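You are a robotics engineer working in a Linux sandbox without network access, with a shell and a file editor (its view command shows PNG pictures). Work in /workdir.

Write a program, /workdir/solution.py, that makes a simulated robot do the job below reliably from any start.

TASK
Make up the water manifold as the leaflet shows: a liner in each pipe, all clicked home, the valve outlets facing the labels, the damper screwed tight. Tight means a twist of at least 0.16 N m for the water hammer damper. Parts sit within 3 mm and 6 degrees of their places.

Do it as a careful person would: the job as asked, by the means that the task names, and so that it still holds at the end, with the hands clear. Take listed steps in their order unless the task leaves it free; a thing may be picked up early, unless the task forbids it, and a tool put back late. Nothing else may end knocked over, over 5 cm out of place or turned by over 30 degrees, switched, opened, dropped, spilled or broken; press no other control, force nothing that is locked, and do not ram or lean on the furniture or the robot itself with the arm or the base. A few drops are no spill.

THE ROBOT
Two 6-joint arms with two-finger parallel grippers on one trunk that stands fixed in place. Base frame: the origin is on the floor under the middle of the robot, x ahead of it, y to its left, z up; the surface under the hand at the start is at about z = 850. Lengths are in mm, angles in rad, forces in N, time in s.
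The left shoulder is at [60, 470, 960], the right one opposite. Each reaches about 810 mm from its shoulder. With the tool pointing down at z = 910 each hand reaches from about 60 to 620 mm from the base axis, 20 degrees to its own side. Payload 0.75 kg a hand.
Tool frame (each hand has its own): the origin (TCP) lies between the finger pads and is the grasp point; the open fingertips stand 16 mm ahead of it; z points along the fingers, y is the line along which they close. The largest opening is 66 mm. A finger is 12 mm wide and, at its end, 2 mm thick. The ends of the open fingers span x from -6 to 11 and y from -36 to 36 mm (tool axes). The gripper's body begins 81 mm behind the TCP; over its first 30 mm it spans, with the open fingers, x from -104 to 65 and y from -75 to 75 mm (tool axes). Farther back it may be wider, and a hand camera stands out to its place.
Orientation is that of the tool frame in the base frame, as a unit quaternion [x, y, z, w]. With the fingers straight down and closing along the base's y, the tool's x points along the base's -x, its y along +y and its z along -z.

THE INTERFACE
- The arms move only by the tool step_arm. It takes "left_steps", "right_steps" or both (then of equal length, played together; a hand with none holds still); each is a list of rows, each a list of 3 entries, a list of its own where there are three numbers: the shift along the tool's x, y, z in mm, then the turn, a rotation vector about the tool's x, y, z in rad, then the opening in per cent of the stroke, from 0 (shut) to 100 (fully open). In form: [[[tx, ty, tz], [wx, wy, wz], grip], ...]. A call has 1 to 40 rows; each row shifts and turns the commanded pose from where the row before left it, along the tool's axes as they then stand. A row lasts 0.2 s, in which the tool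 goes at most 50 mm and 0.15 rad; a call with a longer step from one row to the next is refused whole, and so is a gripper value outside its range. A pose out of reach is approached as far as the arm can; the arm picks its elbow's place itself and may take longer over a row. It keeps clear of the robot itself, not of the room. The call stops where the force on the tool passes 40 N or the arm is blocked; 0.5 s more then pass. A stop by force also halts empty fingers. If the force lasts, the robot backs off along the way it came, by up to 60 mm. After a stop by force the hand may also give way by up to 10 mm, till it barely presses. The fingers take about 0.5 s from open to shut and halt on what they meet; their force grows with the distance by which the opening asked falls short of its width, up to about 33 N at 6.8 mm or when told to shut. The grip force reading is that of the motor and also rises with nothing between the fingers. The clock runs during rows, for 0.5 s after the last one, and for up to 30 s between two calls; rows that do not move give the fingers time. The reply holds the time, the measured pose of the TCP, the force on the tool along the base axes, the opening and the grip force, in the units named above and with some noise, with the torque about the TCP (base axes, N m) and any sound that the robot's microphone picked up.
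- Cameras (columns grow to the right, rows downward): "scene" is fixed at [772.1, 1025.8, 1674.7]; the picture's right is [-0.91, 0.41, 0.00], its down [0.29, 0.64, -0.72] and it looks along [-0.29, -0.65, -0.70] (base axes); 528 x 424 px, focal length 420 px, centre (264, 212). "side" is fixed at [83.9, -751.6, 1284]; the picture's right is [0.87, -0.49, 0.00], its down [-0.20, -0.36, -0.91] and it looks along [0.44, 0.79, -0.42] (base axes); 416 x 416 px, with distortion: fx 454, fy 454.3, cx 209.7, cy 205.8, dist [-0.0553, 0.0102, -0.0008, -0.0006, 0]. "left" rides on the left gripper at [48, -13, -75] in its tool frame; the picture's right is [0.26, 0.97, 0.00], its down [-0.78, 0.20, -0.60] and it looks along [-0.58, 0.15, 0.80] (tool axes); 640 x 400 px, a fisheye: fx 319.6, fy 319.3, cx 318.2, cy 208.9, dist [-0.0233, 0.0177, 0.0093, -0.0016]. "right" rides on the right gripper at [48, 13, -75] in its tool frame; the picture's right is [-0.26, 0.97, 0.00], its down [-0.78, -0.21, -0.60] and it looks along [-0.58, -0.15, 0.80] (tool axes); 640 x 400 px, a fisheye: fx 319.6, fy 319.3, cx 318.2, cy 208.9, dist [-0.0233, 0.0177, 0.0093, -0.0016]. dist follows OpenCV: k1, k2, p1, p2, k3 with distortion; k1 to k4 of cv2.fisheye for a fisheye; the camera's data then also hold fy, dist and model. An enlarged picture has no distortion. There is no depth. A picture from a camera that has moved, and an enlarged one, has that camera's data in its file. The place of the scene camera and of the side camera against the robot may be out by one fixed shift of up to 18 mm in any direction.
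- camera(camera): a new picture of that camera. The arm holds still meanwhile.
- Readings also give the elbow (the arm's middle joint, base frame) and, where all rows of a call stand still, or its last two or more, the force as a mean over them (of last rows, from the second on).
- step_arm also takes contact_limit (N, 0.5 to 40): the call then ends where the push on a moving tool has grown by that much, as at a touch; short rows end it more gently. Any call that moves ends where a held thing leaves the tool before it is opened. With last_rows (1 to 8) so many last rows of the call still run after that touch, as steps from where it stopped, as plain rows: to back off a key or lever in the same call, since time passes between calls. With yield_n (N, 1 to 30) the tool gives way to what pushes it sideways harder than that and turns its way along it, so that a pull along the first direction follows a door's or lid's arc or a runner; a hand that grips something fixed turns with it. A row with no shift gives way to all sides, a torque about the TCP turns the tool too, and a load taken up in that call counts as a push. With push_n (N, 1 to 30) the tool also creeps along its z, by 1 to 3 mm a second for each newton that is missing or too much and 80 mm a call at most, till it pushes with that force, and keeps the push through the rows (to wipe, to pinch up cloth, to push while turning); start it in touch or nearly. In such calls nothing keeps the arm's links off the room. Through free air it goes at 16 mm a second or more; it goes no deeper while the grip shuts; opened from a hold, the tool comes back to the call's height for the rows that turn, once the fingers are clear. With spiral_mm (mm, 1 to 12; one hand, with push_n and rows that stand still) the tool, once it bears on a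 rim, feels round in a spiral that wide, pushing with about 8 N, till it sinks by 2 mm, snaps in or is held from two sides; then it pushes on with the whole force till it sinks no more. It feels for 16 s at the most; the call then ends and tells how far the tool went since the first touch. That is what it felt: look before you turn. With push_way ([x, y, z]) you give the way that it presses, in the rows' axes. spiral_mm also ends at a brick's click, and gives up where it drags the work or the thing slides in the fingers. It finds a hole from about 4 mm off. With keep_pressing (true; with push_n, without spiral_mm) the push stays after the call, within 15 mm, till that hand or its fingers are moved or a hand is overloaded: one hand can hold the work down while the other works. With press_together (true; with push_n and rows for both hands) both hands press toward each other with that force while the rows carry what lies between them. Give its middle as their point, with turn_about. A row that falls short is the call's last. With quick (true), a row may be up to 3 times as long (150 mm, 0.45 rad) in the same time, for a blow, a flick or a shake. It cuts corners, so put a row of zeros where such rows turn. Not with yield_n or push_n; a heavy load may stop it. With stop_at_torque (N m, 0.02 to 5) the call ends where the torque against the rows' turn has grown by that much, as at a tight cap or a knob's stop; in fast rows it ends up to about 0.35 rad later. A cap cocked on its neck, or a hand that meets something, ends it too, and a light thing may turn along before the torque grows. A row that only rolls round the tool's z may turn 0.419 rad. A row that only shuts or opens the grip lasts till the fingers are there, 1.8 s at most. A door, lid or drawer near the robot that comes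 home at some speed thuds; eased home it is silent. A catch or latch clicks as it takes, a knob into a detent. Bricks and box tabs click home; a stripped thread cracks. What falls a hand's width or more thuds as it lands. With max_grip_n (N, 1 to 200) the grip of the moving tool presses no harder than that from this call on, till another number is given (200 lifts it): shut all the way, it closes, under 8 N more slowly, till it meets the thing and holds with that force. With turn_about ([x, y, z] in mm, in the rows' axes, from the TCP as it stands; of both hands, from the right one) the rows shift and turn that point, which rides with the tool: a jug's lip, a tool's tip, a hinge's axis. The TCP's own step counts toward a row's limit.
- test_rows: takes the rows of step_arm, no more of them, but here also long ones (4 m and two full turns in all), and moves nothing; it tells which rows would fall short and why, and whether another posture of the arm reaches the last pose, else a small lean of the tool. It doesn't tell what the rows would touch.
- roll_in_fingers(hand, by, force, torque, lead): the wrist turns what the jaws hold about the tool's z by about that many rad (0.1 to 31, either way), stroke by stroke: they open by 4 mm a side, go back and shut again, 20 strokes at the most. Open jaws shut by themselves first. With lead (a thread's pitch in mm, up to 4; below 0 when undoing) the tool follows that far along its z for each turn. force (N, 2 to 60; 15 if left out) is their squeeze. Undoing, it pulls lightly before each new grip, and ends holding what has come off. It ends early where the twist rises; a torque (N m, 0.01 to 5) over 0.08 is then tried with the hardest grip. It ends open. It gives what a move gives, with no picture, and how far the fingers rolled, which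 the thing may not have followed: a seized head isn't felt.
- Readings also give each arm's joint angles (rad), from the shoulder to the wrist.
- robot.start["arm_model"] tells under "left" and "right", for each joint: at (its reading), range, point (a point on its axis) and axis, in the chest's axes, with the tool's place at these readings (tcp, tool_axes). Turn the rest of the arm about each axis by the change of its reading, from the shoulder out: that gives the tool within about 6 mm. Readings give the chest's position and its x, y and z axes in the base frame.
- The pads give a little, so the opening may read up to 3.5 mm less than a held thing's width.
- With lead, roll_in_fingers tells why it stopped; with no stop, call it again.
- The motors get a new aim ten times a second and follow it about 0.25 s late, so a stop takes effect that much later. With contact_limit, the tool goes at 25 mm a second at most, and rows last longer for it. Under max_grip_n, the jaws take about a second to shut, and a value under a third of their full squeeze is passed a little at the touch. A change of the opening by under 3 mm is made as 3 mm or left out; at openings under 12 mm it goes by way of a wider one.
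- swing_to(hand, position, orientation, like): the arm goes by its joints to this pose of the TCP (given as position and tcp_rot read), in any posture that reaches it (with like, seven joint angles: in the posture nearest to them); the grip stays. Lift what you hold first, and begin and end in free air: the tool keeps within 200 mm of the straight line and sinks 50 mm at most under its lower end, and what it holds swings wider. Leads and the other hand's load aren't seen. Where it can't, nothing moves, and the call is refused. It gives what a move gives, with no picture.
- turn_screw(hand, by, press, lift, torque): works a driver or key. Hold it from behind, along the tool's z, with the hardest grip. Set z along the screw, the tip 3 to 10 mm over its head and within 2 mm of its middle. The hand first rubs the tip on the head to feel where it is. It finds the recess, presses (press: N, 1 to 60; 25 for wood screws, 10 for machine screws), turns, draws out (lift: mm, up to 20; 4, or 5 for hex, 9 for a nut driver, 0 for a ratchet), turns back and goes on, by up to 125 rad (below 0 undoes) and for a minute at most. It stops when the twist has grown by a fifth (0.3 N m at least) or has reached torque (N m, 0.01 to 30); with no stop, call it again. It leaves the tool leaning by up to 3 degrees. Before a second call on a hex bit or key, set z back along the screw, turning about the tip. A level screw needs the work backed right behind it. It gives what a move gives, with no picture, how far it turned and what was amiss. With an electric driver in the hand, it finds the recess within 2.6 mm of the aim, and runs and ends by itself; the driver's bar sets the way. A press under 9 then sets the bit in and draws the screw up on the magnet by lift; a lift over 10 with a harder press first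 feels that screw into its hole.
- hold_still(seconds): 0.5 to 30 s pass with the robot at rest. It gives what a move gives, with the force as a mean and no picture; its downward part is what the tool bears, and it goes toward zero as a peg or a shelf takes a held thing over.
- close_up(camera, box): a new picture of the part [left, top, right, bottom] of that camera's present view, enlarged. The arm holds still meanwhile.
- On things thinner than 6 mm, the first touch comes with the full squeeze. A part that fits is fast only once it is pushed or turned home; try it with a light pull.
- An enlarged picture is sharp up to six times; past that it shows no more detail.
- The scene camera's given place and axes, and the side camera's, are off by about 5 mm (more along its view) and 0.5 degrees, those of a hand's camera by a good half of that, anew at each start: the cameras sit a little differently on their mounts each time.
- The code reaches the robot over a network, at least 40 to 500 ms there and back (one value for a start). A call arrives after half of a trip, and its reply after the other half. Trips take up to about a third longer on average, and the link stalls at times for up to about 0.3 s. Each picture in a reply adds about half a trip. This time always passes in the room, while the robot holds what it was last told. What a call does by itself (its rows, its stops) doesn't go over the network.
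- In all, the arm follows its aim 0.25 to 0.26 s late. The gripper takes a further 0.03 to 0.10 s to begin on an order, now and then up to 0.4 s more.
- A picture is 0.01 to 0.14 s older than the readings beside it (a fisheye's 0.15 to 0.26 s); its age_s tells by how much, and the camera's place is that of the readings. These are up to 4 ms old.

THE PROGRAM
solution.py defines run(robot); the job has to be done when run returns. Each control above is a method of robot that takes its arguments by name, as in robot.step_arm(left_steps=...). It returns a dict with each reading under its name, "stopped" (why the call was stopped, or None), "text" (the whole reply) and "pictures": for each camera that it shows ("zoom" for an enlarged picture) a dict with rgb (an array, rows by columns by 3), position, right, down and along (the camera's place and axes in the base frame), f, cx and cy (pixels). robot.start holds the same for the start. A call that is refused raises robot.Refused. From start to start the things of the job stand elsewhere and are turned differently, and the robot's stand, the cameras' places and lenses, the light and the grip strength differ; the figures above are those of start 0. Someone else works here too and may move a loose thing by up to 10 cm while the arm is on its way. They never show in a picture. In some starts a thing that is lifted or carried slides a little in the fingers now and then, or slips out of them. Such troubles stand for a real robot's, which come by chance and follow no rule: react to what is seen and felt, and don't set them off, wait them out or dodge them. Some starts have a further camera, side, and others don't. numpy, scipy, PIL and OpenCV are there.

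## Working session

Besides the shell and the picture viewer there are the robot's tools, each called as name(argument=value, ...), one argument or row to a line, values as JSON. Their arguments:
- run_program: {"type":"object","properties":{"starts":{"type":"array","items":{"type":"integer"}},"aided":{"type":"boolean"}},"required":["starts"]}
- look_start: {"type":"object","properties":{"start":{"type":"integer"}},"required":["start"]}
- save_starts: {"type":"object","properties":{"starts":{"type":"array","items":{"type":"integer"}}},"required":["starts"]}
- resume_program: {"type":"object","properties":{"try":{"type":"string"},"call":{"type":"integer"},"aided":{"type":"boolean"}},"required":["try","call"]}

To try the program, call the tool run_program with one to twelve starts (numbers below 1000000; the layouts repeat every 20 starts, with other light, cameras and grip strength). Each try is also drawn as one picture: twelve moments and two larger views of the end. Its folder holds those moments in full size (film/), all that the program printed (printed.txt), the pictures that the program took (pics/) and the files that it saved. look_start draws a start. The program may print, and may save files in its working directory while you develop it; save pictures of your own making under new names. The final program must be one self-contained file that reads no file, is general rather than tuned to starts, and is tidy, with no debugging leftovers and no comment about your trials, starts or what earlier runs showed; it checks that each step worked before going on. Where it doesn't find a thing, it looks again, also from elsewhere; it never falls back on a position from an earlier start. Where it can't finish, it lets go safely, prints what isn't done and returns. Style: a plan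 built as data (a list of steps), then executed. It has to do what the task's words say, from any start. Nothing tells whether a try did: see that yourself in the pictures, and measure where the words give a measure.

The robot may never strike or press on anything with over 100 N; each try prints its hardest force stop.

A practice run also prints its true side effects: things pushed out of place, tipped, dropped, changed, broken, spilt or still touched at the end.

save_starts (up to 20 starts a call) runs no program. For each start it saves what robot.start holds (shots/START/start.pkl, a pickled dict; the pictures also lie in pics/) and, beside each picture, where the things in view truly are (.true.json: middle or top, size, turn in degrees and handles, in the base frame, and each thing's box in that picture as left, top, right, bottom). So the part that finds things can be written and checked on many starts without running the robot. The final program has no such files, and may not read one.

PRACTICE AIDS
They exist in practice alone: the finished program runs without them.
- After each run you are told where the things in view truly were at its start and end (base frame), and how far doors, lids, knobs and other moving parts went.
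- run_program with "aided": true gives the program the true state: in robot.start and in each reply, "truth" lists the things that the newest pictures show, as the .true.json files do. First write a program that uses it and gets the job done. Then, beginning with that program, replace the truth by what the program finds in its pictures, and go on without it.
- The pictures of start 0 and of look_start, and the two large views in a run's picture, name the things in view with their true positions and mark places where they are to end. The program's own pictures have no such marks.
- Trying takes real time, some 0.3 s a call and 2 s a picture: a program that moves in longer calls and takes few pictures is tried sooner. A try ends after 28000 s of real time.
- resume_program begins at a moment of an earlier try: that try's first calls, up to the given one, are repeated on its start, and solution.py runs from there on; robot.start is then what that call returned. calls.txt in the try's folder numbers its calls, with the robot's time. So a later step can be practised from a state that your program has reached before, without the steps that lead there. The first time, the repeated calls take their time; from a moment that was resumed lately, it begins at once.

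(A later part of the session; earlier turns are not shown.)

```bash
cd /workdir; cat src/e_*.py src/f_*.py
```

```text
# ---------------------------------------------------------------- one arm

STROKE = 66.0
STILL = np.zeros(6)
TOUCH = 13.0        # a push that grows by this much is a touch, not the joints' friction
STIFFNESS = vec(43, 265, 227, 10, 37, 10) * 1000    # of the soft joints, N mm a radian


class Arm:
    """An arm with its camera. Poses are true ones: the readings corrected by the calibration."""

    def __init__(self, robot, side, readings):
        self.robot, self.side, self.readings = robot, side, readings
        self.chain = Chain(robot.start, side)
        self.offsets = np.zeros(6)      # true joint angles less the read ones
        self.twist = np.zeros(6)        # true seat of the camera against the told one
        self.lens = robot.start["pictures"][side]
        self.seat = inverse(self.told) @ View(self.lens).told
        self.grip = 100.0               # the opening asked for, in per cent
        self.wood = None                # tone of the bench in this camera
        self.held = None
        self.held_width = 0.0
        self.snaps = 0                  # heard so far while this arm moved

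    def read(self, name):
        return self.readings[f"{self.side}_{name}"]

    def call(self, control, **arguments):
        try:
            reply = getattr(self.robot, control)(**arguments)
        except self.robot.Refused as refusal:
            raise Trouble(f"the {self.side} arm refused: {refusal}") from refusal
        self.readings.update({k: v for k, v in reply.items() if k != "pictures"})
        self.snaps += any(line.startswith("heard") and "snap" in line for line in reply["text"].splitlines())
        return reply

    @property
    def told(self):
        return frame(Rotation.from_quat(self.read("tcp_rot")).as_matrix(), self.read("position"))

    @property
    def told_joints(self):
        return np.array(self.read("joint angles"))[Chain.JOINTS]

    @property
    def joints(self):
        return self.told_joints + self.offsets

    @property
    def pose(self):
        return self.correction(self.told_joints) @ self.told

    @property
    def opening(self):
        return self.read("opening")

    @property
    def push(self):
        """The upward force on the tool, the joints' friction included."""
        return self.read("contact_force")[2]

    @property
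    def mount(self):
        return self.seat @ from_twist(self.twist)

    def still_holds(self):
        return self.opening > 0.55 * self.held_width

    def load_points(self):
        return [] if self.held is None else [carry(self.held.seat, self.held.shape.skin[0][::7])]

    def points_at(self, joints, body):
        """Where the body's points (tool axes) and the forearm would be at these joint angles."""
        pose, _, points = self.chain.links(joints)
        forearm = np.linspace(points[2], points[4], 12)[:, None] + 40 * np.array([X, -X, Y, -Y, -Z])
        return np.vstack([carry(pose, body), forearm.reshape(-1, 3)])

    def correction(self, told_joints):
        return self.chain.pose(told_joints + self.offsets) @ inverse(self.chain.pose(told_joints))

    def reach(self, goal):
        """Joint angles for the goal with the elbow up and the wrist bent, clear of the joints' ends, or None."""
        joints = self.chain.guess(goal)
        if joints is None or not self.comfortable(joints):
            return None
        return joints

    def comfortable(self, joints):
        inside = np.all((joints > self.chain.low + 0.12) & (joints < self.chain.high - 0.12))
        return bool(inside and joints[2] > 0.42 and joints[4] > 0.22)

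    def strain(self, joints):
        """A cost for postures in which the arm is stretched or its wrist is far from the middle of its range."""
        return (0.25 * abs(joints[4] - 1.2) + 0.1 * abs(joints[3]) + 0.05 * abs(joints[5]) + max(0, abs(joints[5]) - 2.6)
                + 1.5 * max(0, 0.85 - joints[2]) + max(0, 0.5 - joints[4]))

    def ladder(self, joints, height):
        """Joint angles straight up from the given ones, 18 mm apart; at the end of its reach the hand leans out."""
        pose, rungs, lean = self.chain.pose(joints), [joints], 0.0
        across = unit(np.cross(pose[:3, 3] - self.chain.points[1], Z))
        while len(rungs) * 18 < height + 18 and lean < 45 * DEG:
            goal = frame(turn(across * lean) @ pose[:3, :3], pose[:3, 3] + Z * min(18 * len(rungs), height))
            higher = self.chain.solve(goal, rungs[-1])
            if higher is None or higher[2] < min(0.42, joints[2]):
                lean += 3 * DEG
            elif higher[4] < 0.1:
                break
            else:
                rungs.append(higher)
        return rungs

    # -- pictures

    def lens_view(self, tool=None):
        """The wide view's geometry with the tool at the given pose."""
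        view = View(self.lens, (self.pose if tool is None else tool) @ self.mount)
        view.hand = (view.pose @ inverse(self.mount), self.opening)
        return view

    def place_view(self, view):
        view.pose = self.correction(view.joints) @ view.told @ from_twist(self.twist)
        view.hand = (view.pose @ inverse(self.mount), view.opening)
        return view

    def picture(self, points=None, border=0.0):
        """A wide picture, or an enlarged one of the given points and border mm around them."""
        if points is None:
            picture = self.call("camera", camera=self.side)["pictures"][self.side]
        else:
            lens = self.lens_view()
            pixels = lens.project(points)
            border = max(border * lens.scale_at(np.mean(points, 0)), 24 - np.ptp(pixels, axis=0).max() / 2)
            low = np.clip(pixels.min(0) - border, 0, lens.size - 40)
            high = np.clip(pixels.max(0) + border, low + 40, lens.size)
            picture = self.call("close_up", camera=self.side, box=[int(v) for v in (*low, *high)])["pictures"]["zoom"]
        view = View(picture)
        view.arm, view.joints, view.opening = self, self.told_joints, self.opening
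        return self.place_view(view)

    # -- motion

    def play(self, rows, **options):
        """Send rows (twists of the tool); the reply of the last call made."""
        steps = []
        for row in rows:
            count = 1 + int(max(norm(row[3:]) / 49, norm(row[:3]) / (0.149 if row[[0, 1, 3, 4, 5]].any() else 0.4)))
            steps += [[(row[3:] / count).tolist(), (row[:3] / count).tolist(), self.grip]] * count
        for first in range(0, len(steps), 40):
            reply = self.call("step_arm", **{f"{self.side}_steps": steps[first:first + 40]}, **options)
            if reply["stopped"]:
                break
        return reply

    def rows_through(self, waypoints, speed):
        """Rows that take the arm by its joints through the waypoints, starting and ending gently."""
        here, joints = self.told, self.told_joints
        error = here @ inverse(self.chain.pose(joints))
        path = [joints] + [w - self.offsets for w in waypoints]
        dense = np.vstack([np.linspace(a, b, 2 + int(np.abs(b - a).max() / 0.02))[:-1] for a, b in zip(path, path[1:])] + [path[-1]])
        poses = [error @ self.chain.pose(q) for q in dense]
        steps = np.array([to_twist(inverse(a) @ b) for a, b in zip(poses, poses[1:])])
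        effort = np.maximum(np.linalg.norm(steps[:, 3:], axis=1) / speed, np.linalg.norm(steps[:, :3], axis=1) / 0.135)
        along = np.r_[0, np.cumsum(effort + 1e-9)]
        count = math.ceil(along[-1] + (1 if along[-1] > 1 else 0))
        shares = np.r_[0.5, np.ones(count - 2), 0.5] if count > 2 else np.ones(count)
        marks = np.cumsum(shares) / shares.sum() * along[-1]
        stops = [here] + [error @ self.chain.pose([np.interp(m, along, column) for column in dense.T]) for m in marks]
        return [to_twist(inverse(a) @ b) for a, b in zip(stops, stops[1:])]

    def follow(self, waypoints, speed):
        """Go through what should be free air."""
        if waypoints and self.play(self.rows_through(waypoints, speed) + [STILL])["stopped"]:
            raise Trouble(f"the {self.side} hand was stopped on its way")

    def line_to(self, goal):
        """Waypoints along the straight line to the goal."""
        start, joints, waypoints = self.pose, self.joints, []
        for share in np.linspace(0, 1, 2 + int(norm(goal[:3, 3] - start[:3, 3]) / 12))[1:]:
            joints = self.chain.solve(blend(start, goal, share), joints)
            if joints is None:
                raise Trouble(f"the {self.side} hand does not reach that far")
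            waypoints.append(joints)
        return waypoints

    def glide(self, goal, speed=25.0):
        self.follow(self.line_to(goal), speed)

    def rise(self, height, speed=20.0):
        self.follow(self.ladder(self.joints, height)[1:], speed)

    def miss(self, goal):
        return to_twist(inverse(self.pose) @ goal)

    def settle(self, goal, tolerance=1.0, tries=4):
        """Make up for what the soft joints fall short of the goal, without bearing down on anything."""
        for _ in range(tries):
            row = self.miss(shifted(goal, Z * max(0, self.pose[2, 3] - goal[2, 3]) * (self.push > 9)))
            if norm(row[3:]) < tolerance and norm(row[:3]) < 0.8 * DEG:
                break
            if self.play([row / max(1, norm(row[3:]) / 10)])["stopped"]:
                raise Trouble(f"the {self.side} hand was stopped")

    def approach(self, goal):
        """Go to the goal slowly enough to stop at a touch; whether it was reached."""
        left = math.inf
        while 2.5 < norm(self.miss(goal)[3:]) < left - 3:
            left = norm(self.miss(goal)[3:])
            if not self.play(self.rows_through(self.line_to(goal), 8) + [STILL], contact_limit=TOUCH)["stopped"]:
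                break
            note("touch", self.miss(goal)[3:], self.read("contact_force"), self.read("torque"))
        self.settle(goal)
        return self.miss(goal)[5] < 3

    def give(self, point, force):
        """The row by which the joints give way to that force at the point: it adds the force without leaning aside."""
        pose, axes, points = self.chain.links(self.joints)
        return to_twist(inverse(pose) @ self.chain.pose(self.joints + np.cross(axes, point - points) @ force / STIFFNESS))

    def relax(self, tip, force=-1.0):
        """Press down with the tip (tool axes) by no more than about that force."""
        if self.push > force + 4:
            self.play([self.give(carry(self.pose, tip), Z * (self.push - force))])

    def aim_opening(self, width):
        self.grip = float(np.clip(100 * width / STROKE, 0, 100))

    def set_opening(self, width):
        self.aim_opening(width)
        self.play([STILL])


# ---------------------------------------------------------------- calibration

BENCH = 850.0       # about; the calibration finds the level


class Calibration:
    """Finds the manifold's pose and each arm's joint and camera errors from views of the manifold."""

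    SPREAD = np.r_[[2 * DEG] * 6, [0.3 * DEG] * 3, [2.5] * 3]

    def __init__(self, arms, manifold):
        self.arms, self.manifold, self.sightings = arms, manifold, []

    def add(self, view, fit):
        camera = inverse(fit.pose) @ view.pose
        lever = adjoint(camera)
        noise = 2 * np.linalg.inv(fit.information + spread(10, 50)) + lever @ np.linalg.inv(spread(0.08, 0.2)) @ lever.T
        seat = inverse(view.arm.chain.pose(view.joints)) @ view.told
        self.sightings.append((view, camera, np.linalg.cholesky(np.linalg.inv(noise)).T, seat))
        self.solve()

    def solve(self):
        def unpack(x):
            errors = dict(zip(self.arms, x[4:].reshape(-1, 12) * self.SPREAD))
            return frame(turn(Z * x[3] * DEG), x[:3]), errors

        def misses(x):
            manifold, errors = unpack(x)
            rows = [x[4:], [(x[2] - BENCH) / 3]]
            for view, camera, weight, seat in self.sightings:
                error = errors[view.arm]
                expected = view.arm.chain.pose(view.joints + error[:6]) @ seat @ from_twist(error[6:])
                rows.append(weight @ to_twist(camera @ inverse(expected) @ manifold))
            return np.concatenate(rows)

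        first = np.concatenate([self.manifold[:3, 3], [heading(self.manifold[:3, 0]) / DEG]]
                               + [np.r_[arm.offsets, arm.twist] / self.SPREAD for arm in self.arms])
        self.manifold, errors = unpack(least_squares(misses, first, loss="soft_l1", f_scale=2, ftol=1e-4).x)
        for arm in self.arms:
            arm.offsets, arm.twist = errors[arm][:6], errors[arm][6:]
```

```bash
cd /workdir; cat src/g_*.py src/h_*.py
```

```text
# ---------------------------------------------------------------- finding things in pictures

MANIFOLD, RACK, LEAFLET = Manifold(), Rack(), Leaflet()
FRONT_EDGE = 190.0      # the bench begins about here


def wood_tone(views):
    """The tone of the bench's wood: the commonest warm colour among the brighter pixels."""
    tones = np.vstack([view.tones(2)[::3, ::3].reshape(-1, 3) for view in views])
    tones = tones[tones[:, 0] > np.percentile(tones[:, 0], 45)]
    tone = np.median(tones, axis=0)
    for width in (0.4, 0.25, 0.15):
        tone = np.median(tones[np.linalg.norm((tones - tone)[:, 1:], axis=1) < width], axis=0)
    return tone


def patches(mask, least):
    """The pixels (column, row) of each connected patch of at least that many."""
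    count, labels, stats, _ = cv2.connectedComponentsWithStats(mask.astype(np.uint8))
    return [np.argwhere(labels == i)[:, ::-1] for i in range(1, count) if stats[i, cv2.CC_STAT_AREA] >= least]


def colour_mask(view, material):
    """Where the picture has the hue of a strongly coloured material."""
    hue, expected = (view.tones(1) - view.arm.wood)[..., 1:], MATERIALS[material][0][1:]
    along = hue @ unit(expected)
    return (along > 0.4 * norm(expected)) & (along > 0.9 * np.linalg.norm(hue, axis=-1))


def closed(mask, size):
    size = 2 * int(size / 2) + 1
    return cv2.morphologyEx(mask.astype(np.uint8), cv2.MORPH_CLOSE, cv2.getStructuringElement(cv2.MORPH_ELLIPSE, (size, size)))


def find_manifold(view):
    """The best fit of the manifold to any blue and green patch that lie as its first two labels do."""
    level = BENCH + LABEL_AT[2]
    scale = view.scale_at(view.on_level(view.size / 2, level))
    blues, greens = ([view.on_level(patch, level).mean(0)
                      for patch in patches(closed(colour_mask(view, colour), 14 * scale), 100 * scale ** 2)]
                     for colour in ("blue", "green"))
    best = Fit(None)
    for blue, green in itertools.product(blues, greens):
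        if abs(norm(blue - green) - PORT_PITCH) < 18:
            rotation = turn(Z * (heading(blue - green) - math.pi / 2))
            pose = frame(rotation, (blue + green) / 2 - rotation @ (LABEL_AT + Y * 1.5 * PORT_PITCH))
            for stretch in (-10, 0, 10):
                fit = fit_edges([view], MANIFOLD, shifted(pose, unit(view.eye - green) * stretch), spread(3, 15), 0, 4)
                best = fit if fit.support * fit.count > best.support * best.count else best
    return best


# The ways in which a part may rest: (tilt of its axis from upright, turn about its axis) in degrees.
RESTS = {"damper": [(90, 0), (0, 0)], "short pipe": [(0, 0), (90, 0)], "long pipe": [(0, 0), (90, 0)],
         "pipe stub": [(90, 0), (0, 0)], "liner": [(0, 0), (86, 0), (180, 0)], "stop end": [(90, 0), (0, 0), (180, 0)],
         "valve": [(90, 86), (90, -86), (0, 0), (90, 180)],
         **{f"{colour} wheel": [(0, 0), (180, 0), (90, 0), (52, 0)] for colour in ("blue", "green", "yellow")}}
LOOKS = ["white", "grey", "steel", "mirror", "dark", "brass", "red", "blue", "green", "yellow"]


def likeness_maps(view, scale):
    """For each of LOOKS, how much each pixel resembles that material."""
    light, hue, wood = view.tones()[..., 0], view.tones()[..., 1:], view.arm.wood[1:]
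    dark = np.clip((cv2.blur(light, (int(16 * scale),) * 2) - light) / 0.4, 0, 1)
    vivid = np.linalg.norm(hue, axis=-1)
    neutral = np.clip(1.8 - 2.2 * (hue @ wood) / (wood @ wood), 0, 1) * np.clip(2 - vivid / 0.35, 0, 1)
    maps = {"white": neutral * (1 - dark), "grey": neutral, "steel": neutral, "mirror": neutral, "dark": dark * (0.4 + 0.6 * neutral)}
    for name in LOOKS[len(maps):]:
        expected = MATERIALS[name][0][1:] + WOOD_HUE
        match = np.clip((hue @ unit(expected) / (vivid + 1e-6) - 0.8) / 0.13, 0, 1)
        maps[name] = match * np.clip((hue - wood) @ unit(expected - wood) / norm(expected - wood) * 3 - 0.5, 0, 1)
    return np.array([maps[name] for name in LOOKS], np.float32)


def probes(shape, pose, eye):
    """Points at which to read likeness maps, which map for each, and weights that add up to 1 for a match."""
    points, normals, names = shape.skin
    eye = carry(inverse(pose), eye)
    sight = unit(eye - points)
    facing = (normals * sight).sum(1)
    mirrors_bench = np.isin(names, ("steel", "mirror")) & ((2 * facing[:, None] * normals - sight) @ pose[2, :3] < 0.25)
    front = np.flatnonzero((facing > 0.4) & ~mirrors_bench)
    front = front[::1 + len(front) // 250]
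    front = front[~shape.hides(points[front] + 0.1 * normals[front], eye)]
    rows = []
    for name in np.unique(names[front]):
        some = front[names[front] == name]
        share = facing[some].sum() ** 0.6
        some = some[np.linspace(0, len(some) - 1, min(len(some), 6 + 30 * len(some) // len(front))).astype(int)]
        rows += [(*point, LOOKS.index(name), share / len(some)) for point in points[some]]
    rows = np.array(rows)
    rows[:, 4] /= rows[:, 4].sum()
    around = circle(np.zeros(3), 1, 12) @ turn_onto(Z, unit(eye - shape.middle)).T
    hull = points[::5][np.argmax(points[::5] @ around.T, axis=0)] + 3 * around
    sides = np.linalg.norm(np.diff(hull, axis=0, append=hull[:1]), axis=1)
    along = np.cumsum(sides) - sides
    border = np.array([np.interp(np.arange(24) * sides.sum() / 24, along, column, period=sides.sum()) for column in hull.T]).T
    own = LOOKS.index("grey" if shape.colour == "white" else shape.colour)
    rows = np.vstack([rows, np.c_[border, np.tile((own, -1 / 24), (24, 1))]])
    return carry(pose, rows[:, :3]), rows[:, 3].astype(int), rows[:, 4]


def likeness(view, maps, probe, shifts):
    """How well the picture's colours match the probes under each shift."""
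    points, looks, weights = probe
    pixels = np.clip(np.rint(view.project(points + np.asarray(shifts)[:, None])), 0, view.size - 1).astype(int)
    return maps[looks, pixels[..., 1], pixels[..., 0]] @ weights


def resting(shape, tilt, spin, yaw, spot):
    """The pose of a shape that rests with its middle over the spot."""
    rotation = turn(Z * yaw * DEG) @ turn(Y * tilt * DEG) @ turn(Z * spin * DEG)
    lowest = (shape.skin[0] @ rotation[2]).min()
    return frame(rotation, spot - np.r_[(rotation @ shape.middle)[:2], lowest])


def showing(kind, pose):
    """The shape of a part as far as it can be counted on to show: a standing pipe's foot is in a hole."""
    return SHAPES[kind].above(24) if "pipe" in kind and pose[2, 2] > 0.9 else SHAPES[kind]


@dataclass(eq=False)
class Sighting:
    kind: str
    pose: np.ndarray
    view: View
    colour: float
    support: float = 0.0

    def __post_init__(self):
        self.shape = showing(self.kind, self.pose)
        self.height = self.middle[2]

    @property
    def quality(self):
        return self.colour * self.support

    @property
    def middle(self):
        return carry(self.pose, self.shape.middle)

    def lifted(self, lift):
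        """Where its middle is if it rests that much higher than the bench."""
        ray = self.middle - self.view.eye
        return self.view.eye + ray * (self.height + lift - self.view.eye[2]) / ray[2]

    def belongs_to(self, thing):
        """Whether that thing takes up much of this sighting's place in the picture."""
        if norm(np.cross(thing.middle - self.view.eye, unit(self.middle - self.view.eye))) > 130:
            return False
        back, eye = inverse(thing.pose), self.view.eye
        beyond = eye + 2 * (carry(self.pose, self.shape.skin[0][::23]) - eye)
        return thing.shape.hides(carry(back, beyond), carry(back, eye)).mean() > 0.3


@dataclass(eq=False)
class Thing:
    kind: str
    pose: np.ndarray
    quality: float = 1.0
    holder: object = None       # the arm that has it
    seat: np.ndarray = None     # its pose in that arm's tool frame
    place: np.ndarray = None    # its pose on the manifold once it has been put there
    fast: bool = False          # it was heard to snap, or felt to be tight
    failures: int = 0           # with the present grip, or at its present spot
    tried: list = field(default_factory=list)       # turns of the hand that these failures came with

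    @property
    def shape(self):
        return SHAPES[self.kind]

    @property
    def middle(self):
        return carry(self.pose, self.shape.middle)

    @property
    def points(self):
        return carry(self.pose, self.shape.skin[0])

    def start_afresh(self):
        self.failures, self.tried = 0, []

    def tried_before(self, rotation):
        return sum(np.trace(rotation.T @ other) > 2.97 for other in self.tried)


def colour_matches(view, maps, scale, kind, level):
    """Resting poses at which the picture has the colours of that kind of part, best first."""
    shape, found = SHAPES[kind], []
    stride, size = max(1, round(scale * shape.radius / 4.5)), int(scale * shape.radius) + 1
    own, wide = (cv2.blur(maps[LOOKS.index(shape.colour)], (k * size, k * size)) for k in (1, 5))
    pixels = np.argwhere(((own > 0.3) & (own > wide + 0.12))[::stride, ::stride])[:, ::-1] * stride
    for tilt, spin in RESTS[kind] if len(pixels) else ():
        rest = resting(shape, tilt, spin, 0, Z * level)
        shown = showing(kind, rest)
        height = carry(rest, shown.middle)[2]
        spots = view.on_level(pixels, height)
        spots = spots[view.sees(spots) & (spots[:, 0] > FRONT_EDGE)] - Z * (height - level)
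        turned = tilt % 180 or kind == "valve"
        squares = np.floor(spots[:, :2] / (200 if turned else 40))
        for square in np.unique(squares, axis=0):
            some = spots[(squares == square).all(1)]
            for yaw in range(0, 360, 15 if shape.length > 40 else 20) if turned else [0]:
                pose = resting(shape, tilt, spin, yaw, some.mean(0))
                scores = likeness(view, maps, probes(shown, pose, view.eye), some - some.mean(0))
                found += [(scores[i], shifted(pose, some[i] - some.mean(0)))
                          for i in np.argsort(-scores)[:25] if scores[i] > 0.45]
    kept = []
    for score, pose in sorted(found, key=lambda match: -match[0]):
        near = [k for k in kept if norm(carry(k.pose, shape.middle) - carry(pose, shape.middle)) < 2.5 * shape.radius]
        if all(np.trace(k.pose[:3, :3].T @ pose[:3, :3]) < 2.3 and k.colour < score + 0.15 for k in near):
            kept.append(Sighting(kind, pose, view, score))
    return kept[:12]


def sight_parts(view, kinds, level):
    """What looks like a part of these kinds in the picture, by colours and then by edges."""
    scale = view.scale_at(view.on_level(view.size / 2, level))
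    maps, sightings = likeness_maps(view, scale), []
    for kind in kinds:
        for sighting in colour_matches(view, maps, scale, kind, level):
            prior = spread((1, 1, 8), (5, 5, 3), frame(sighting.pose[:3, :3].T, sighting.shape.middle))
            fit = fit_part(view, sighting.shape, sighting.pose, prior, 3, tries=6 * (kind == "damper"))
            points, _, weights = probe = probes(sighting.shape, fit.pose, view.eye)
            sighting.pose, sighting.support, sighting.colour = fit.pose, fit.support, likeness(view, maps, probe, [np.zeros(3)])[0]
            if sighting.quality > 0.28 and view.sees(points[weights > 0]).mean() > 0.8:
                sightings.append(sighting)
    return sightings


def agreed(sightings, known):
    """The things that pictures from two directions agree on, and the sightings that nothing accounts for."""
    pairs = []
    for a, b in itertools.combinations(sorted(sightings, key=lambda s: -s.quality), 2):
        if a.kind != b.kind or norm(a.middle - b.middle) > 25 or abs(a.pose[2, 2] - b.pose[2, 2]) > 0.2:
            continue
        if angle(a.middle - a.view.eye, b.middle - b.view.eye) < 7 * DEG or a.pose[:3, 2] @ b.pose[:3, 2] < 0.85:
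            continue
        lifts = (RACK.FLOOR,) if a.shape.sunk > 0 else (0, RACK.FLOOR, MANIFOLD.board.high[2])
        lift = min(lifts, key=lambda h: norm(a.lifted(h) - b.lifted(h)) + 0.2 * h)
        if norm(a.lifted(lift) - b.lifted(lift)) < (4.5 if a.view.arm is b.view.arm else 7):
            pose = shifted(a.pose, (a.lifted(lift) + b.lifted(lift)) / 2 - a.middle)
            pairs.append((a, b, Thing(a.kind, pose, (a.quality + b.quality) / 2)))
    things = []
    for a, b, thing in sorted(pairs, key=lambda pair: -pair[2].quality):
        if thing.quality > 0.38 and not any(s.belongs_to(other) for s in (a, b) for other in known + things):
            things.append(thing)
    return things, [s for s in sightings if not any(s.belongs_to(other) for other in known + things)]


def low_relief(views, level):
    """Low things on the bench, from the height at which the pictures' patterns agree best."""
    relief = Relief(level)
    shape, heights, agreement = relief.heights.shape, np.arange(0, 61, 4.0), []
    patterns = []
    for view in views:
        scale, light = view.scale_at(view.on_level(view.size / 2, level)), view.tones()[..., 0]
        band = cv2.GaussianBlur(light, (0, 0), 1.2 * scale) - cv2.GaussianBlur(light, (0, 0), 4 * scale)
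        band /= np.sqrt(cv2.GaussianBlur(band ** 2, (0, 0), 5 * scale) + 0.008 ** 2)
        patterns.append(np.dstack([band, band ** 2, np.ones_like(band)]) * view.past_fingers()[..., None])
    for height in heights:
        total = np.zeros(shape + (3,), np.float32)
        for view, pattern in zip(views, patterns):
            corners = (view.size * [(0, 0), (1, 0), (1, 1), (0, 1)]).astype(np.float32)
            cells = (view.on_level(corners, level + height)[:, :2] - Relief.CORNER) / Relief.CELL
            total += cv2.warpPerspective(pattern, cv2.getPerspectiveTransform(corners, cells[:, ::-1].astype(np.float32)), shape[::-1])
        summed, squared, count = np.moveaxis(total, 2, 0)
        shared, most = (cv2.GaussianBlur(part * (count > 1.9), (0, 0), 2) for part in (summed ** 2 - squared, (count - 1) * squared))
        agreement.append(shared / (most + 0.3))
    agreement = np.array(agreement)
    best = agreement.max(0)
    raised = (best > 0.6) & (best > agreement[:2].max(0) + 0.2)
    for patch in patches(cv2.morphologyEx(raised.astype(np.uint8), cv2.MORPH_OPEN, np.ones((2, 2))), 24):
        cells = tuple(patch.T[::-1])
        relief.heights[cells] += heights[agreement[(..., *cells)].argmax(0)]
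    return relief


def find_rack(views, feet):
    """The best fit of the rack under any two standing pipes that are a hole apart."""
    fits = [Fit(None)]
    for (first, second), hole in itertools.product(itertools.permutations(feet, 2), RACK.HOLES[:-1]):
        if abs(norm(second - first) - norm(RACK.HOLES[1] - RACK.HOLES[0])) < 7:
            rotation = turn(Z * (heading(second - first) - math.pi / 2))
            pose = frame(rotation, first - Z * RACK.FLOOR - rotation @ hole)
            view = min(views, key=lambda view: norm(view.project(carry(pose, RACK.middle)) - view.size / 2))
            fits.append(fit_edges([view], RACK, pose, spread((0.5, 0.5, 3), (3, 3, 1)), 5, 3))
    return best_fit(fits) if len(fits) > 1 else fits[0]


def find_leaflet(views, corners):
    """The best fit of the leaflet's stand with its corner near any of the given ones."""
    points, _, outwards, _ = (part[::4] for part in LEAFLET.edges(None))
    whites, guesses = [], []
    for view in views:
        light = view.tones()[..., 0]
        white = likeness_maps(view, 1)[LOOKS.index("grey")] * (light > np.percentile(light, 92) - 0.7)
        whites.append(np.pad(np.where(view.past_fingers(), white, np.nan), 1, constant_values=np.nan))
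    for yaw in np.arange(-30, 31, 3) * DEG:
        scores = 0
        for view, white in zip(views, whites):
            inner, outer = (np.clip(np.rint(view.project(corners[:, None] + (points + side * outwards) @ turn(Z * yaw).T)) + 1,
                                    0, view.size + 1).astype(int) for side in (-7, 7))
            scores += np.nansum(white[inner[..., 1], inner[..., 0]] - white[outer[..., 1], outer[..., 0]], axis=1)
        guesses.append((scores.max(), frame(turn(Z * yaw), corners[scores.argmax()])))
    fits = [fit_edges(views, LEAFLET, pose, spread((0.3, 0.3, 4), (8, 8, 1)), 0, 6)
            for _, pose in sorted(guesses, key=lambda guess: -guess[0])[:4]]
    return max(fits, key=lambda fit: fit.support)


# ---------------------------------------------------------------- the workshop: what is where, and how to move in it

PARKS = {"left": frame(DOWN, (270, 260, 1150)), "right": frame(DOWN, (270, -400, 1150))}
SIGHT = {"left": unit(vec(-0.25, 0.05, 1)), "right": unit(vec(-0.25, -0.05, 1))}    # clear of the fingers, tool axes


class Workshop:
    def __init__(self, robot):
        readings = {k: v for k, v in robot.start.items() if k != "pictures"}
        self.left, self.right = self.arms = [Arm(robot, side, readings) for side in ("left", "right")]
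        self.level = BENCH
        self.fitter = self.left                         # the arm that fits the part that is next
        self.manifold = self.rack = self.leaflet = None
        self.things = []
        self.stacks = {port: [] for port in PORTS}      # what has been put on each port, from the bottom up
        self.last_seen = {}                             # where a part of some kind went missing
        self.touched = Relief(BENCH + 5)                # where a finger has met something unseen
        self.clutter = Relief(BENCH)                    # what may stand on the bench besides the known things
        self.clutter.heights[:] = BENCH + 140
        self.clutter.add_slab(np.array([(190, 380), (900, 380), (900, 900), (190, 900)]), BENCH + 270)

    def other(self, arm):
        return self.right if arm is self.left else self.left

    def arm_for(self, spot):
        return self.left if spot[1] > -40 else self.right

    def loose(self, kind):
        return [thing for thing in self.things if thing.kind == kind and thing.place is None and thing.holder is None]

    def move_manifold(self, pose):
        self.manifold = pose
        for thing in itertools.chain(*self.stacks.values()):
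            thing.pose = pose @ thing.place

    def lose(self, thing):
        """Forget a thing that is no longer where it was."""
        if thing.holder is not None:
            thing.pose, thing.holder.held = thing.holder.pose @ thing.seat, None
        self.last_seen[thing.kind] = thing.middle
        for things in (self.things, *self.stacks.values()):
            if thing in things:
                things.remove(thing)

    def screens(self, but=()):
        """The fixtures and fitted parts, which hide what is behind them."""
        screens = [(block, self.manifold) for block in MANIFOLD.blocks]
        screens += [(LEAFLET, self.leaflet)] if self.leaflet is not None else []
        screens += [(block, self.rack) for block in RACK.blocks if self.rack is not None]
        return screens + self.stack_screens(but)

    def stack_screens(self, but=()):
        return [(thing.shape, thing.pose) for thing in itertools.chain(*self.stacks.values()) if thing not in but]

    def relief(self, but=()):
        """What is known to stand on the bench."""
        relief = Relief(self.level)
        for fixture, pose in ((MANIFOLD, self.manifold), (RACK, self.rack), (LEAFLET, self.leaflet)):
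            for block in fixture.blocks if pose is not None and fixture not in but else ():
                relief.add_block(block, pose)
        for thing in self.things:
            if thing.holder is None and thing not in but:
                relief.add_points(thing.points)
        return relief

    def airspace(self):
        """What a travelling hand stays above."""
        return self.relief().merged(self.clutter).merged(Relief(self.level + 40))

    def crowding(self, but=()):
        """A function that gives a cost for how near the points of a hand come to things."""
        known = self.relief(but)
        zones = [(known.grown(margin, margin / 2), weight) for margin, weight in ((14, 0.3), (9, 1), (5, 2.5), (2, 12))]
        zones += [(self.clutter.grown(margin, margin / 2), weight) for margin, weight in ((8, 0.5), (2, 1.5))]
        zones += [(self.touched.grown(margin), weight) for margin, weight in ((6, 1), (2, 2), (0, 4))]
        return lambda points: sum(weight * math.log1p(zone.hits(points)) / 2 for zone, weight in zones)

    # -- moving

    def route(self, arm, goal, relief):
        """Waypoints up and across to a place over the goal, and from there down to it."""
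        body = np.vstack([hand_points(arm.opening), hand_points(arm.grip * STROKE / 100), *arm.load_points()])
        up, down = arm.ladder(arm.joints, 252), arm.ladder(goal, 252)
        for margin in (24, 12, 4):
            grown = relief.grown(margin)
            free = [[i for i, joints in enumerate(rungs) if grown.gap(arm.points_at(joints, body)) > margin] for rungs in (up, down)]
            for first, last in sorted(itertools.product(*free), key=sum):
                across = np.linspace(up[first], down[last], 3 + int(np.abs(up[first] - down[last]).max() / 0.04))
                if all(grown.gap(arm.points_at(joints, body)) > margin - 3 for joints in across[1:-1]):
                    return up[1:first + 1] + [down[last]], down[:last][::-1]
        raise Trouble(f"no free way for the {arm.side} hand")

    def travel(self, arm, goal, relief=None):
        """Take the arm to these joint angles through free air."""
        if goal is None:
            raise Trouble(f"the {arm.side} hand does not reach that far")
        for waypoints in self.route(arm, goal, relief or self.airspace()):
            arm.follow(waypoints, 45.0 if arm.held is None else 32.0)

    def park(self, arm):
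        self.travel(arm, arm.reach(PARKS[arm.side]))

    def make_room(self, arm):
        """Move the other arm out of this one's way."""
        other = self.other(arm)
        if (other.pose[1, 3] - PARKS[other.side][1, 3]) * np.sign(PARKS[other.side][1, 3]) < -30:
            self.park(other)

    def viewpoints(self, arm, target, distance, leans, rolls, asides=(0,)):
        """Joint angles, clear of everything, from which the camera sees the target past the fingers."""
        relief, found = self.airspace().grown(16), []
        body = np.vstack([hand_points(STROKE), *arm.load_points()])
        outward = turn(Z * heading(target - arm.chain.points[1]))
        for lean, aside, roll in itertools.product(leans, asides, rolls):
            rotation = outward @ turn(X * aside * DEG) @ turn(-Y * lean * DEG) @ turn(Z * roll * DEG) @ DOWN
            joints = arm.reach(frame(rotation, target - rotation @ (SIGHT[arm.side] * distance + arm.mount[:3, 3])))
            if joints is not None and relief.gap(arm.points_at(joints, body)) > 20:
                found.append(joints)
        return found

    def face(self, arm, target, distance, dislike=lambda sight: angle(sight, -Z), asides=(0,)):
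        """Bring the camera to about that distance from the target, along the line of sight that is least disliked."""
        def cost(joints):
            return dislike(arm.chain.pose(joints)[:3, :3] @ SIGHT[arm.side]) + 0.25 * np.abs(joints - arm.joints).max()

        self.make_room(arm)
        for stretch in (1, 1.25, 1.6):
            choices = self.viewpoints(arm, target, distance * stretch, range(-14, 60, 12), (0, -35, 35, -70, 70), asides)
            if choices:
                return self.travel(arm, min(choices, key=cost))
        raise Trouble("no place to look from")
```

```bash
cd /workdir; cat src/i_*.py; cat dev/lib.py
```

```text
# ---------------------------------------------------------------- getting to know the bench

def spot_manifold(shop):
    """Look from above till the manifold is found: the picture and the fit."""
    spots = [] if shop.manifold is None else [shop.manifold[:2, 3] + (0, 40)]
    for spot in spots + [(340, 180), (340, 60), (340, 300), (460, 180), (340, -120)]:
        spot = vec(*spot, BENCH)
        shop.face(shop.left, spot, 360)
        view = shop.left.picture(circle(spot, 170))
        if shop.left.wood is None:
            shop.left.wood = wood_tone([view])
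        fit = find_manifold(view)
        note("spot", view, fit)
        if fit.support > 0.5 and fit.count > 250:
            return view, fit
    raise Trouble("the manifold was not found")


def on_bench(pose, level):
    return frame(turn(Z * heading(pose[:3, 0])), np.r_[pose[:2, 3], level])


def calibrate(shop):
    """Find the manifold, and from it how both arms' readings err."""
    view, fit = spot_manifold(shop)
    calibration = Calibration(shop.arms, on_bench(fit.pose, BENCH))
    calibration.add(view, fit)
    for arm, count in ((shop.right, 7), (shop.left, 9)):
        shop.make_room(arm)
        sight_manifold(shop, arm, calibration, count)
    shop.manifold, shop.level = calibration.manifold, calibration.manifold[2, 3]


def sight_manifold(shop, arm, calibration, count):
    """Look at the manifold from postures that differ as much as they can."""
    choices = []
    for along, distance in itertools.product((-50, 50), (250, 330) if arm is shop.left else (260, 340, 420)):
        target = carry(calibration.manifold, (-20, along, 45))
        choices += [(joints, along) for joints in shop.viewpoints(
            arm, target, distance, (-15, 5, 25, 45), (0, -50, 50, -100, 100), (0, -25, 25))]
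    if not choices:
        raise Trouble(f"the {arm.side} hand cannot come near the manifold")
    weights, chosen = vec(2, 1.5, 1.5, 1, 1.5, 0.7), [min(choices, key=lambda c: norm(c[0] - arm.joints))]
    while len(chosen) < count:
        chosen.append(max(choices, key=lambda c: min(norm((c[0] - other[0]) * weights) for other in chosen)))
    seen = 0
    while chosen:
        joints, along = chosen.pop(int(np.argmin([np.abs(c[0] - arm.joints).max() for c in chosen])))
        shop.travel(arm, joints)
        corners = carry(calibration.manifold, [(x, along + y, z) for x, z in ((-55, 18), (12, 75)) for y in (-95, 95)])
        view = arm.picture(corners, 5 if seen else 25)
        reach, slack = (40, 4) if seen == 0 else (20, 3) if seen < 3 else (10, 2)
        fit = fit_edges([view], MANIFOLD, calibration.manifold, spread(slack * 0.6, reach * 0.6), reach, slack)
        note("sight", view, fit)
        if fit.support > 0.6 and fit.count > 150:
            calibration.add(view, fit)
            seen += 1
    if seen < 4:
        raise Trouble(f"the {arm.side} camera did not see the manifold well enough")


def scan(shop, spot, distance=380, radius=125, **options):
    """A picture of the bench around the spot, or None where no camera can be brought to see it."""
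    arm = shop.arm_for(spot)
    arm.aim_opening(STROKE)
    try:
        shop.face(arm, spot, distance, **options)
    except Trouble:
        return None
    view = arm.picture(circle(spot, radius))
    view.screens = shop.screens()
    note("tile", view, spot)
    return view


def bench_rows(shop):
    return np.arange(shop.manifold[1, 3] + 330, -500, -120)


def survey(shop, wanted):
    """Look the bench over for the leaflet's stand, the wanted parts (kind: count) and what else is in the way."""
    tiles, wide_views = [], []
    for arm in shop.arms:
        rows, views = [y for y in bench_rows(shop) if shop.arm_for((0, y)) is arm], []
        for column, x in enumerate((280, 400, 520)):
            for y in rows[::(-1) ** column]:
                views.append(scan(shop, vec(x, y, shop.level + 8)))
                if column < 2 and y > shop.manifold[1, 3] + 150:
                    wide_views.append(arm.picture())
        views = [view for view in views if view is not None]
        arm.wood = wood_tone(views)
        tiles += views
    corners = np.mgrid[190:420:6, 200:480:6, 0:1].reshape(3, -1).T + (0, shop.manifold[1, 3], shop.level)
    leaflet = find_leaflet(wide_views, corners)
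    note("leaflet", leaflet, leaflet.pose[:3, 3], wide_views[0])
    if leaflet.support > 0.45:
        shop.leaflet = on_bench(leaflet.pose, shop.level)
    for view in tiles:
        view.screens = shop.screens()
    shop.things, singles = agreed([s for view in tiles for s in sight_parts(view, wanted, shop.level)], [])
    rack = find_rack(tiles, [thing.pose[:3, 3] for thing in shop.things if "pipe" in thing.kind and stands(thing.pose)])
    note("rack", rack, rack.pose[:3, 3] if rack.count else None)
    if rack.support > 0.5:
        shop.rack = on_bench(rack.pose, shop.level)
    for kind, count in wanted.items():
        for sighting in sorted((s for s in singles if s.kind == kind), key=lambda s: -s.quality)[:count + 3]:
            qualities = sorted([thing.quality for thing in shop.loose(kind)] + [0.0] * count)
            if sighting.quality > qualities[-count] + 0.12:
                confirm(shop, sighting)
        for thing in sorted(shop.loose(kind), key=lambda thing: -thing.quality)[count:]:
            shop.things.remove(thing)
    note("things", *[f"{t.kind} {t.quality:.2f} {t.middle.round()} {angle(t.pose[:3, 2], Z) / DEG:.0f};" for t in shop.things])
    map_clutter(shop, tiles)


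def map_clutter(shop, tiles):
    """Replace the guess of what else stands on the bench by what the pictures show."""
    clutter = low_relief(tiles, shop.level)
    clutter.heights[shop.relief().grown(7).heights > shop.level + 1] = shop.level
    last = shop.manifold[1, 3] + (400 if shop.leaflet is not None else 290)
    clutter.add_slab(np.array([(-100, -570), (650, -570), (650, last), (-100, last)]), shop.level + 120, outside=True)
    if shop.leaflet is None:
        clutter.add_slab(np.array([(190, last), (900, last), (900, 900), (190, 900)]), shop.level + 270)
    shop.clutter = clutter


def confirm(shop, sighting):
    """Look at something that resembles a part from other sides, and note it if it is one."""
    if not FRONT_EDGE < sighting.middle[0] < 660 or any(sighting.belongs_to(thing) for thing in shop.things):
        return False
    sightings, sights = [sighting], [unit(sighting.middle - sighting.view.eye)]

    def dislike(sight):
        return angle(sight, -Z) + sum(3 * max(0, 20 * DEG - angle(sight, other)) for other in sights)

    for _ in range(2):
        view = scan(shop, sighting.middle, 300, 45 + sighting.shape.length / 2, dislike=dislike, asides=(0, -18, 18))
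        if view is None:
            return False
        sights.append(unit(sighting.middle - view.eye))
        sightings += sight_parts(view, [sighting.kind], shop.level)
        things, _ = agreed(sightings, shop.things)
        note("confirm", sighting.kind, sighting.middle, [s.quality for s in sightings], [t.middle for t in things])
        shop.things += things[:1]
        if things:
            return True
    return False


def search(shop, kind):
    """Look for a part of that kind, outward from where one was last seen."""
    centre = np.r_[shop.last_seen.get(kind, shop.manifold[:3, 3])[:2], shop.level + 8]
    centre[0] = max(centre[0], FRONT_EDGE + 60)
    grid = [vec(x, y, centre[2]) for x in (260, 380, 500, 600) for y in bench_rows(shop)]
    tried = []
    for spot in [centre] + sorted(grid, key=lambda spot: norm(spot - centre)):
        view = scan(shop, spot)
        sightings = [] if view is None else sight_parts(view, [kind], shop.level)
        sightings = [s for s in sightings if s.quality > 0.34 and not any(s.belongs_to(thing) for thing in shop.things)]
        for sighting in sorted(sightings, key=lambda s: -s.quality)[:2]:
            if all(norm(sighting.middle - middle) > 15 or sighting.quality > quality + 0.1 for middle, quality in tried):
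                tried.append((sighting.middle, sighting.quality))
                if confirm(shop, sighting):
                    return
    raise Lost(f"no {kind} was found")
"""loads the sources as one module; note() is the development log"""
import glob as _g, pickle as _p, os as _o, time as _t
for _f in sorted(_g.glob('/workdir/src/*.py')):
    exec(compile(open(_f).read(),_f,'exec'),globals())
np.set_printoptions(linewidth=200,suppress=True,precision=2)
_N=[0]
def pack(v):
    d={k:x for k,x in v.__dict__.items() if k not in('blurred','arm','rgb','screens')}
    d['jpg']=cv2.imencode('.jpg',v.rgb[:,:,::-1],[cv2.IMWRITE_JPEG_QUALITY,96])[1];d['side']=v.arm.side if hasattr(v,'arm') else None;d['wood']=getattr(getattr(v,'arm',None),'wood',None)
    return d
class _A: pass
def unpack(d):
    v=View.__new__(View);v.__dict__.update(d);v.rgb=np.ascontiguousarray(cv2.imdecode(d['jpg'],1)[:,:,::-1]);v.blurred={};v.screens=[];v.arm=_A();v.arm.side=d['side'];v.arm.wood=d['wood'];return v
def note(tag,*items):
    _N[0]+=1;out=[];txt=[]
    for i in items:
        if isinstance(i,View): out.append(pack(i));txt.append('view')
        elif isinstance(i,Shape): out.append(i);txt.append('')
        elif isinstance(i,Fit): out.append(i.__dict__);txt.append(f'fit {i.support:.2f}/{i.count:.0f}')
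        else: out.append(i);txt.append(str(i) if not isinstance(i,float) else f'{i:.2f}')
    with open('notes.pkl','ab') as f: _p.dump((_N[0],tag,out),f)
    with open('notes.txt','a') as f: print(_N[0],tag,*[t[:300].replace('\n',' ') for t in txt],file=f)
def notes(d,*tags):
    out=[]
    with open(d+'/notes.pkl','rb') as f:
        while True:
            try: n,tag,items=_p.load(f)
            except EOFError: return out
            if not tags or tag in tags:
                out.append((n,tag,[unpack(i) if isinstance(i,dict) and 'jpg' in i else Fit(**i) if isinstance(i,dict) and 'support' in i else i for i in items]))
def tw(M): return to_twist(M)*[57.3,57.3,57.3,1,1,1]
def overlay(v,shape,pose,im=None,col=(255,0,255)):
    im=np.ascontiguousarray(v.rgb[:,:,::-1]).copy() if im is None else im
    for u in Outline(v,shape,pose).pixels:
        cv2.circle(im,(int(round(u[0]*16)),int(round(u[1]*16))),14,col,-1,cv2.LINE_AA,4)
    return im

_call=Arm.call
CALLS=[0]
def _counted(self,control,**a):
    r=_call(self,control,**a);CALLS[0]+=1
    if control not in('camera','close_up','test_rows'):
        t=r['text'];extra=[l for l in t.split('\n') if not l.startswith(('left_','right_','chest','clock','left joints','right joints','stops so far'))]
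        with open('moves.txt','a') as f: print(CALLS[0],self.side,control,{k:v for k,v in a.items() if not k.endswith('steps')},len(a.get(self.side+'_steps',[])),'t',r.get('clock'),self.pose[:3,3],'F',r.get(self.side+'_contact_force'),'op',r.get(self.side+'_opening'),r.get(self.side+'_grasp_force'),'STOP '+str(r['stopped']) if r['stopped'] else '',' | '.join(extra)[:400],file=f)
    return r
Arm.call=_counted
def checkpoint(w,name):
    rb=w.left.robot
    for a in w.arms: a.robot=None
    _p.dump((CALLS[0],w),open(f'cp_{name}.pkl','wb'))
    for a in w.arms: a.robot=rb
    return f'cp {name} call {CALLS[0]}'
def restore(robot,path):
    CALLS[0],w=_p.load(open(path,'rb'))
    for a in w.arms: a.robot=robot
    if robot is not None: w.left.readings.update({k:v for k,v in robot.start.items() if k not in('pictures',)})
    return w
def resume(robot,d,n,upto=99):
    shop=restore(robot,f'/workdir/runs/{d}/cp_{n}.pkl')
    try:
        for i in range(n,min(upto,len(PLAN))):
            note("STEP",str(PLAN[i]),shop.left.readings["clock"],checkpoint(shop,i));carry_out(shop,PLAN[i])
    except (Trouble,Lost) as t: print('stopped',t)
    stand_down(shop)
```

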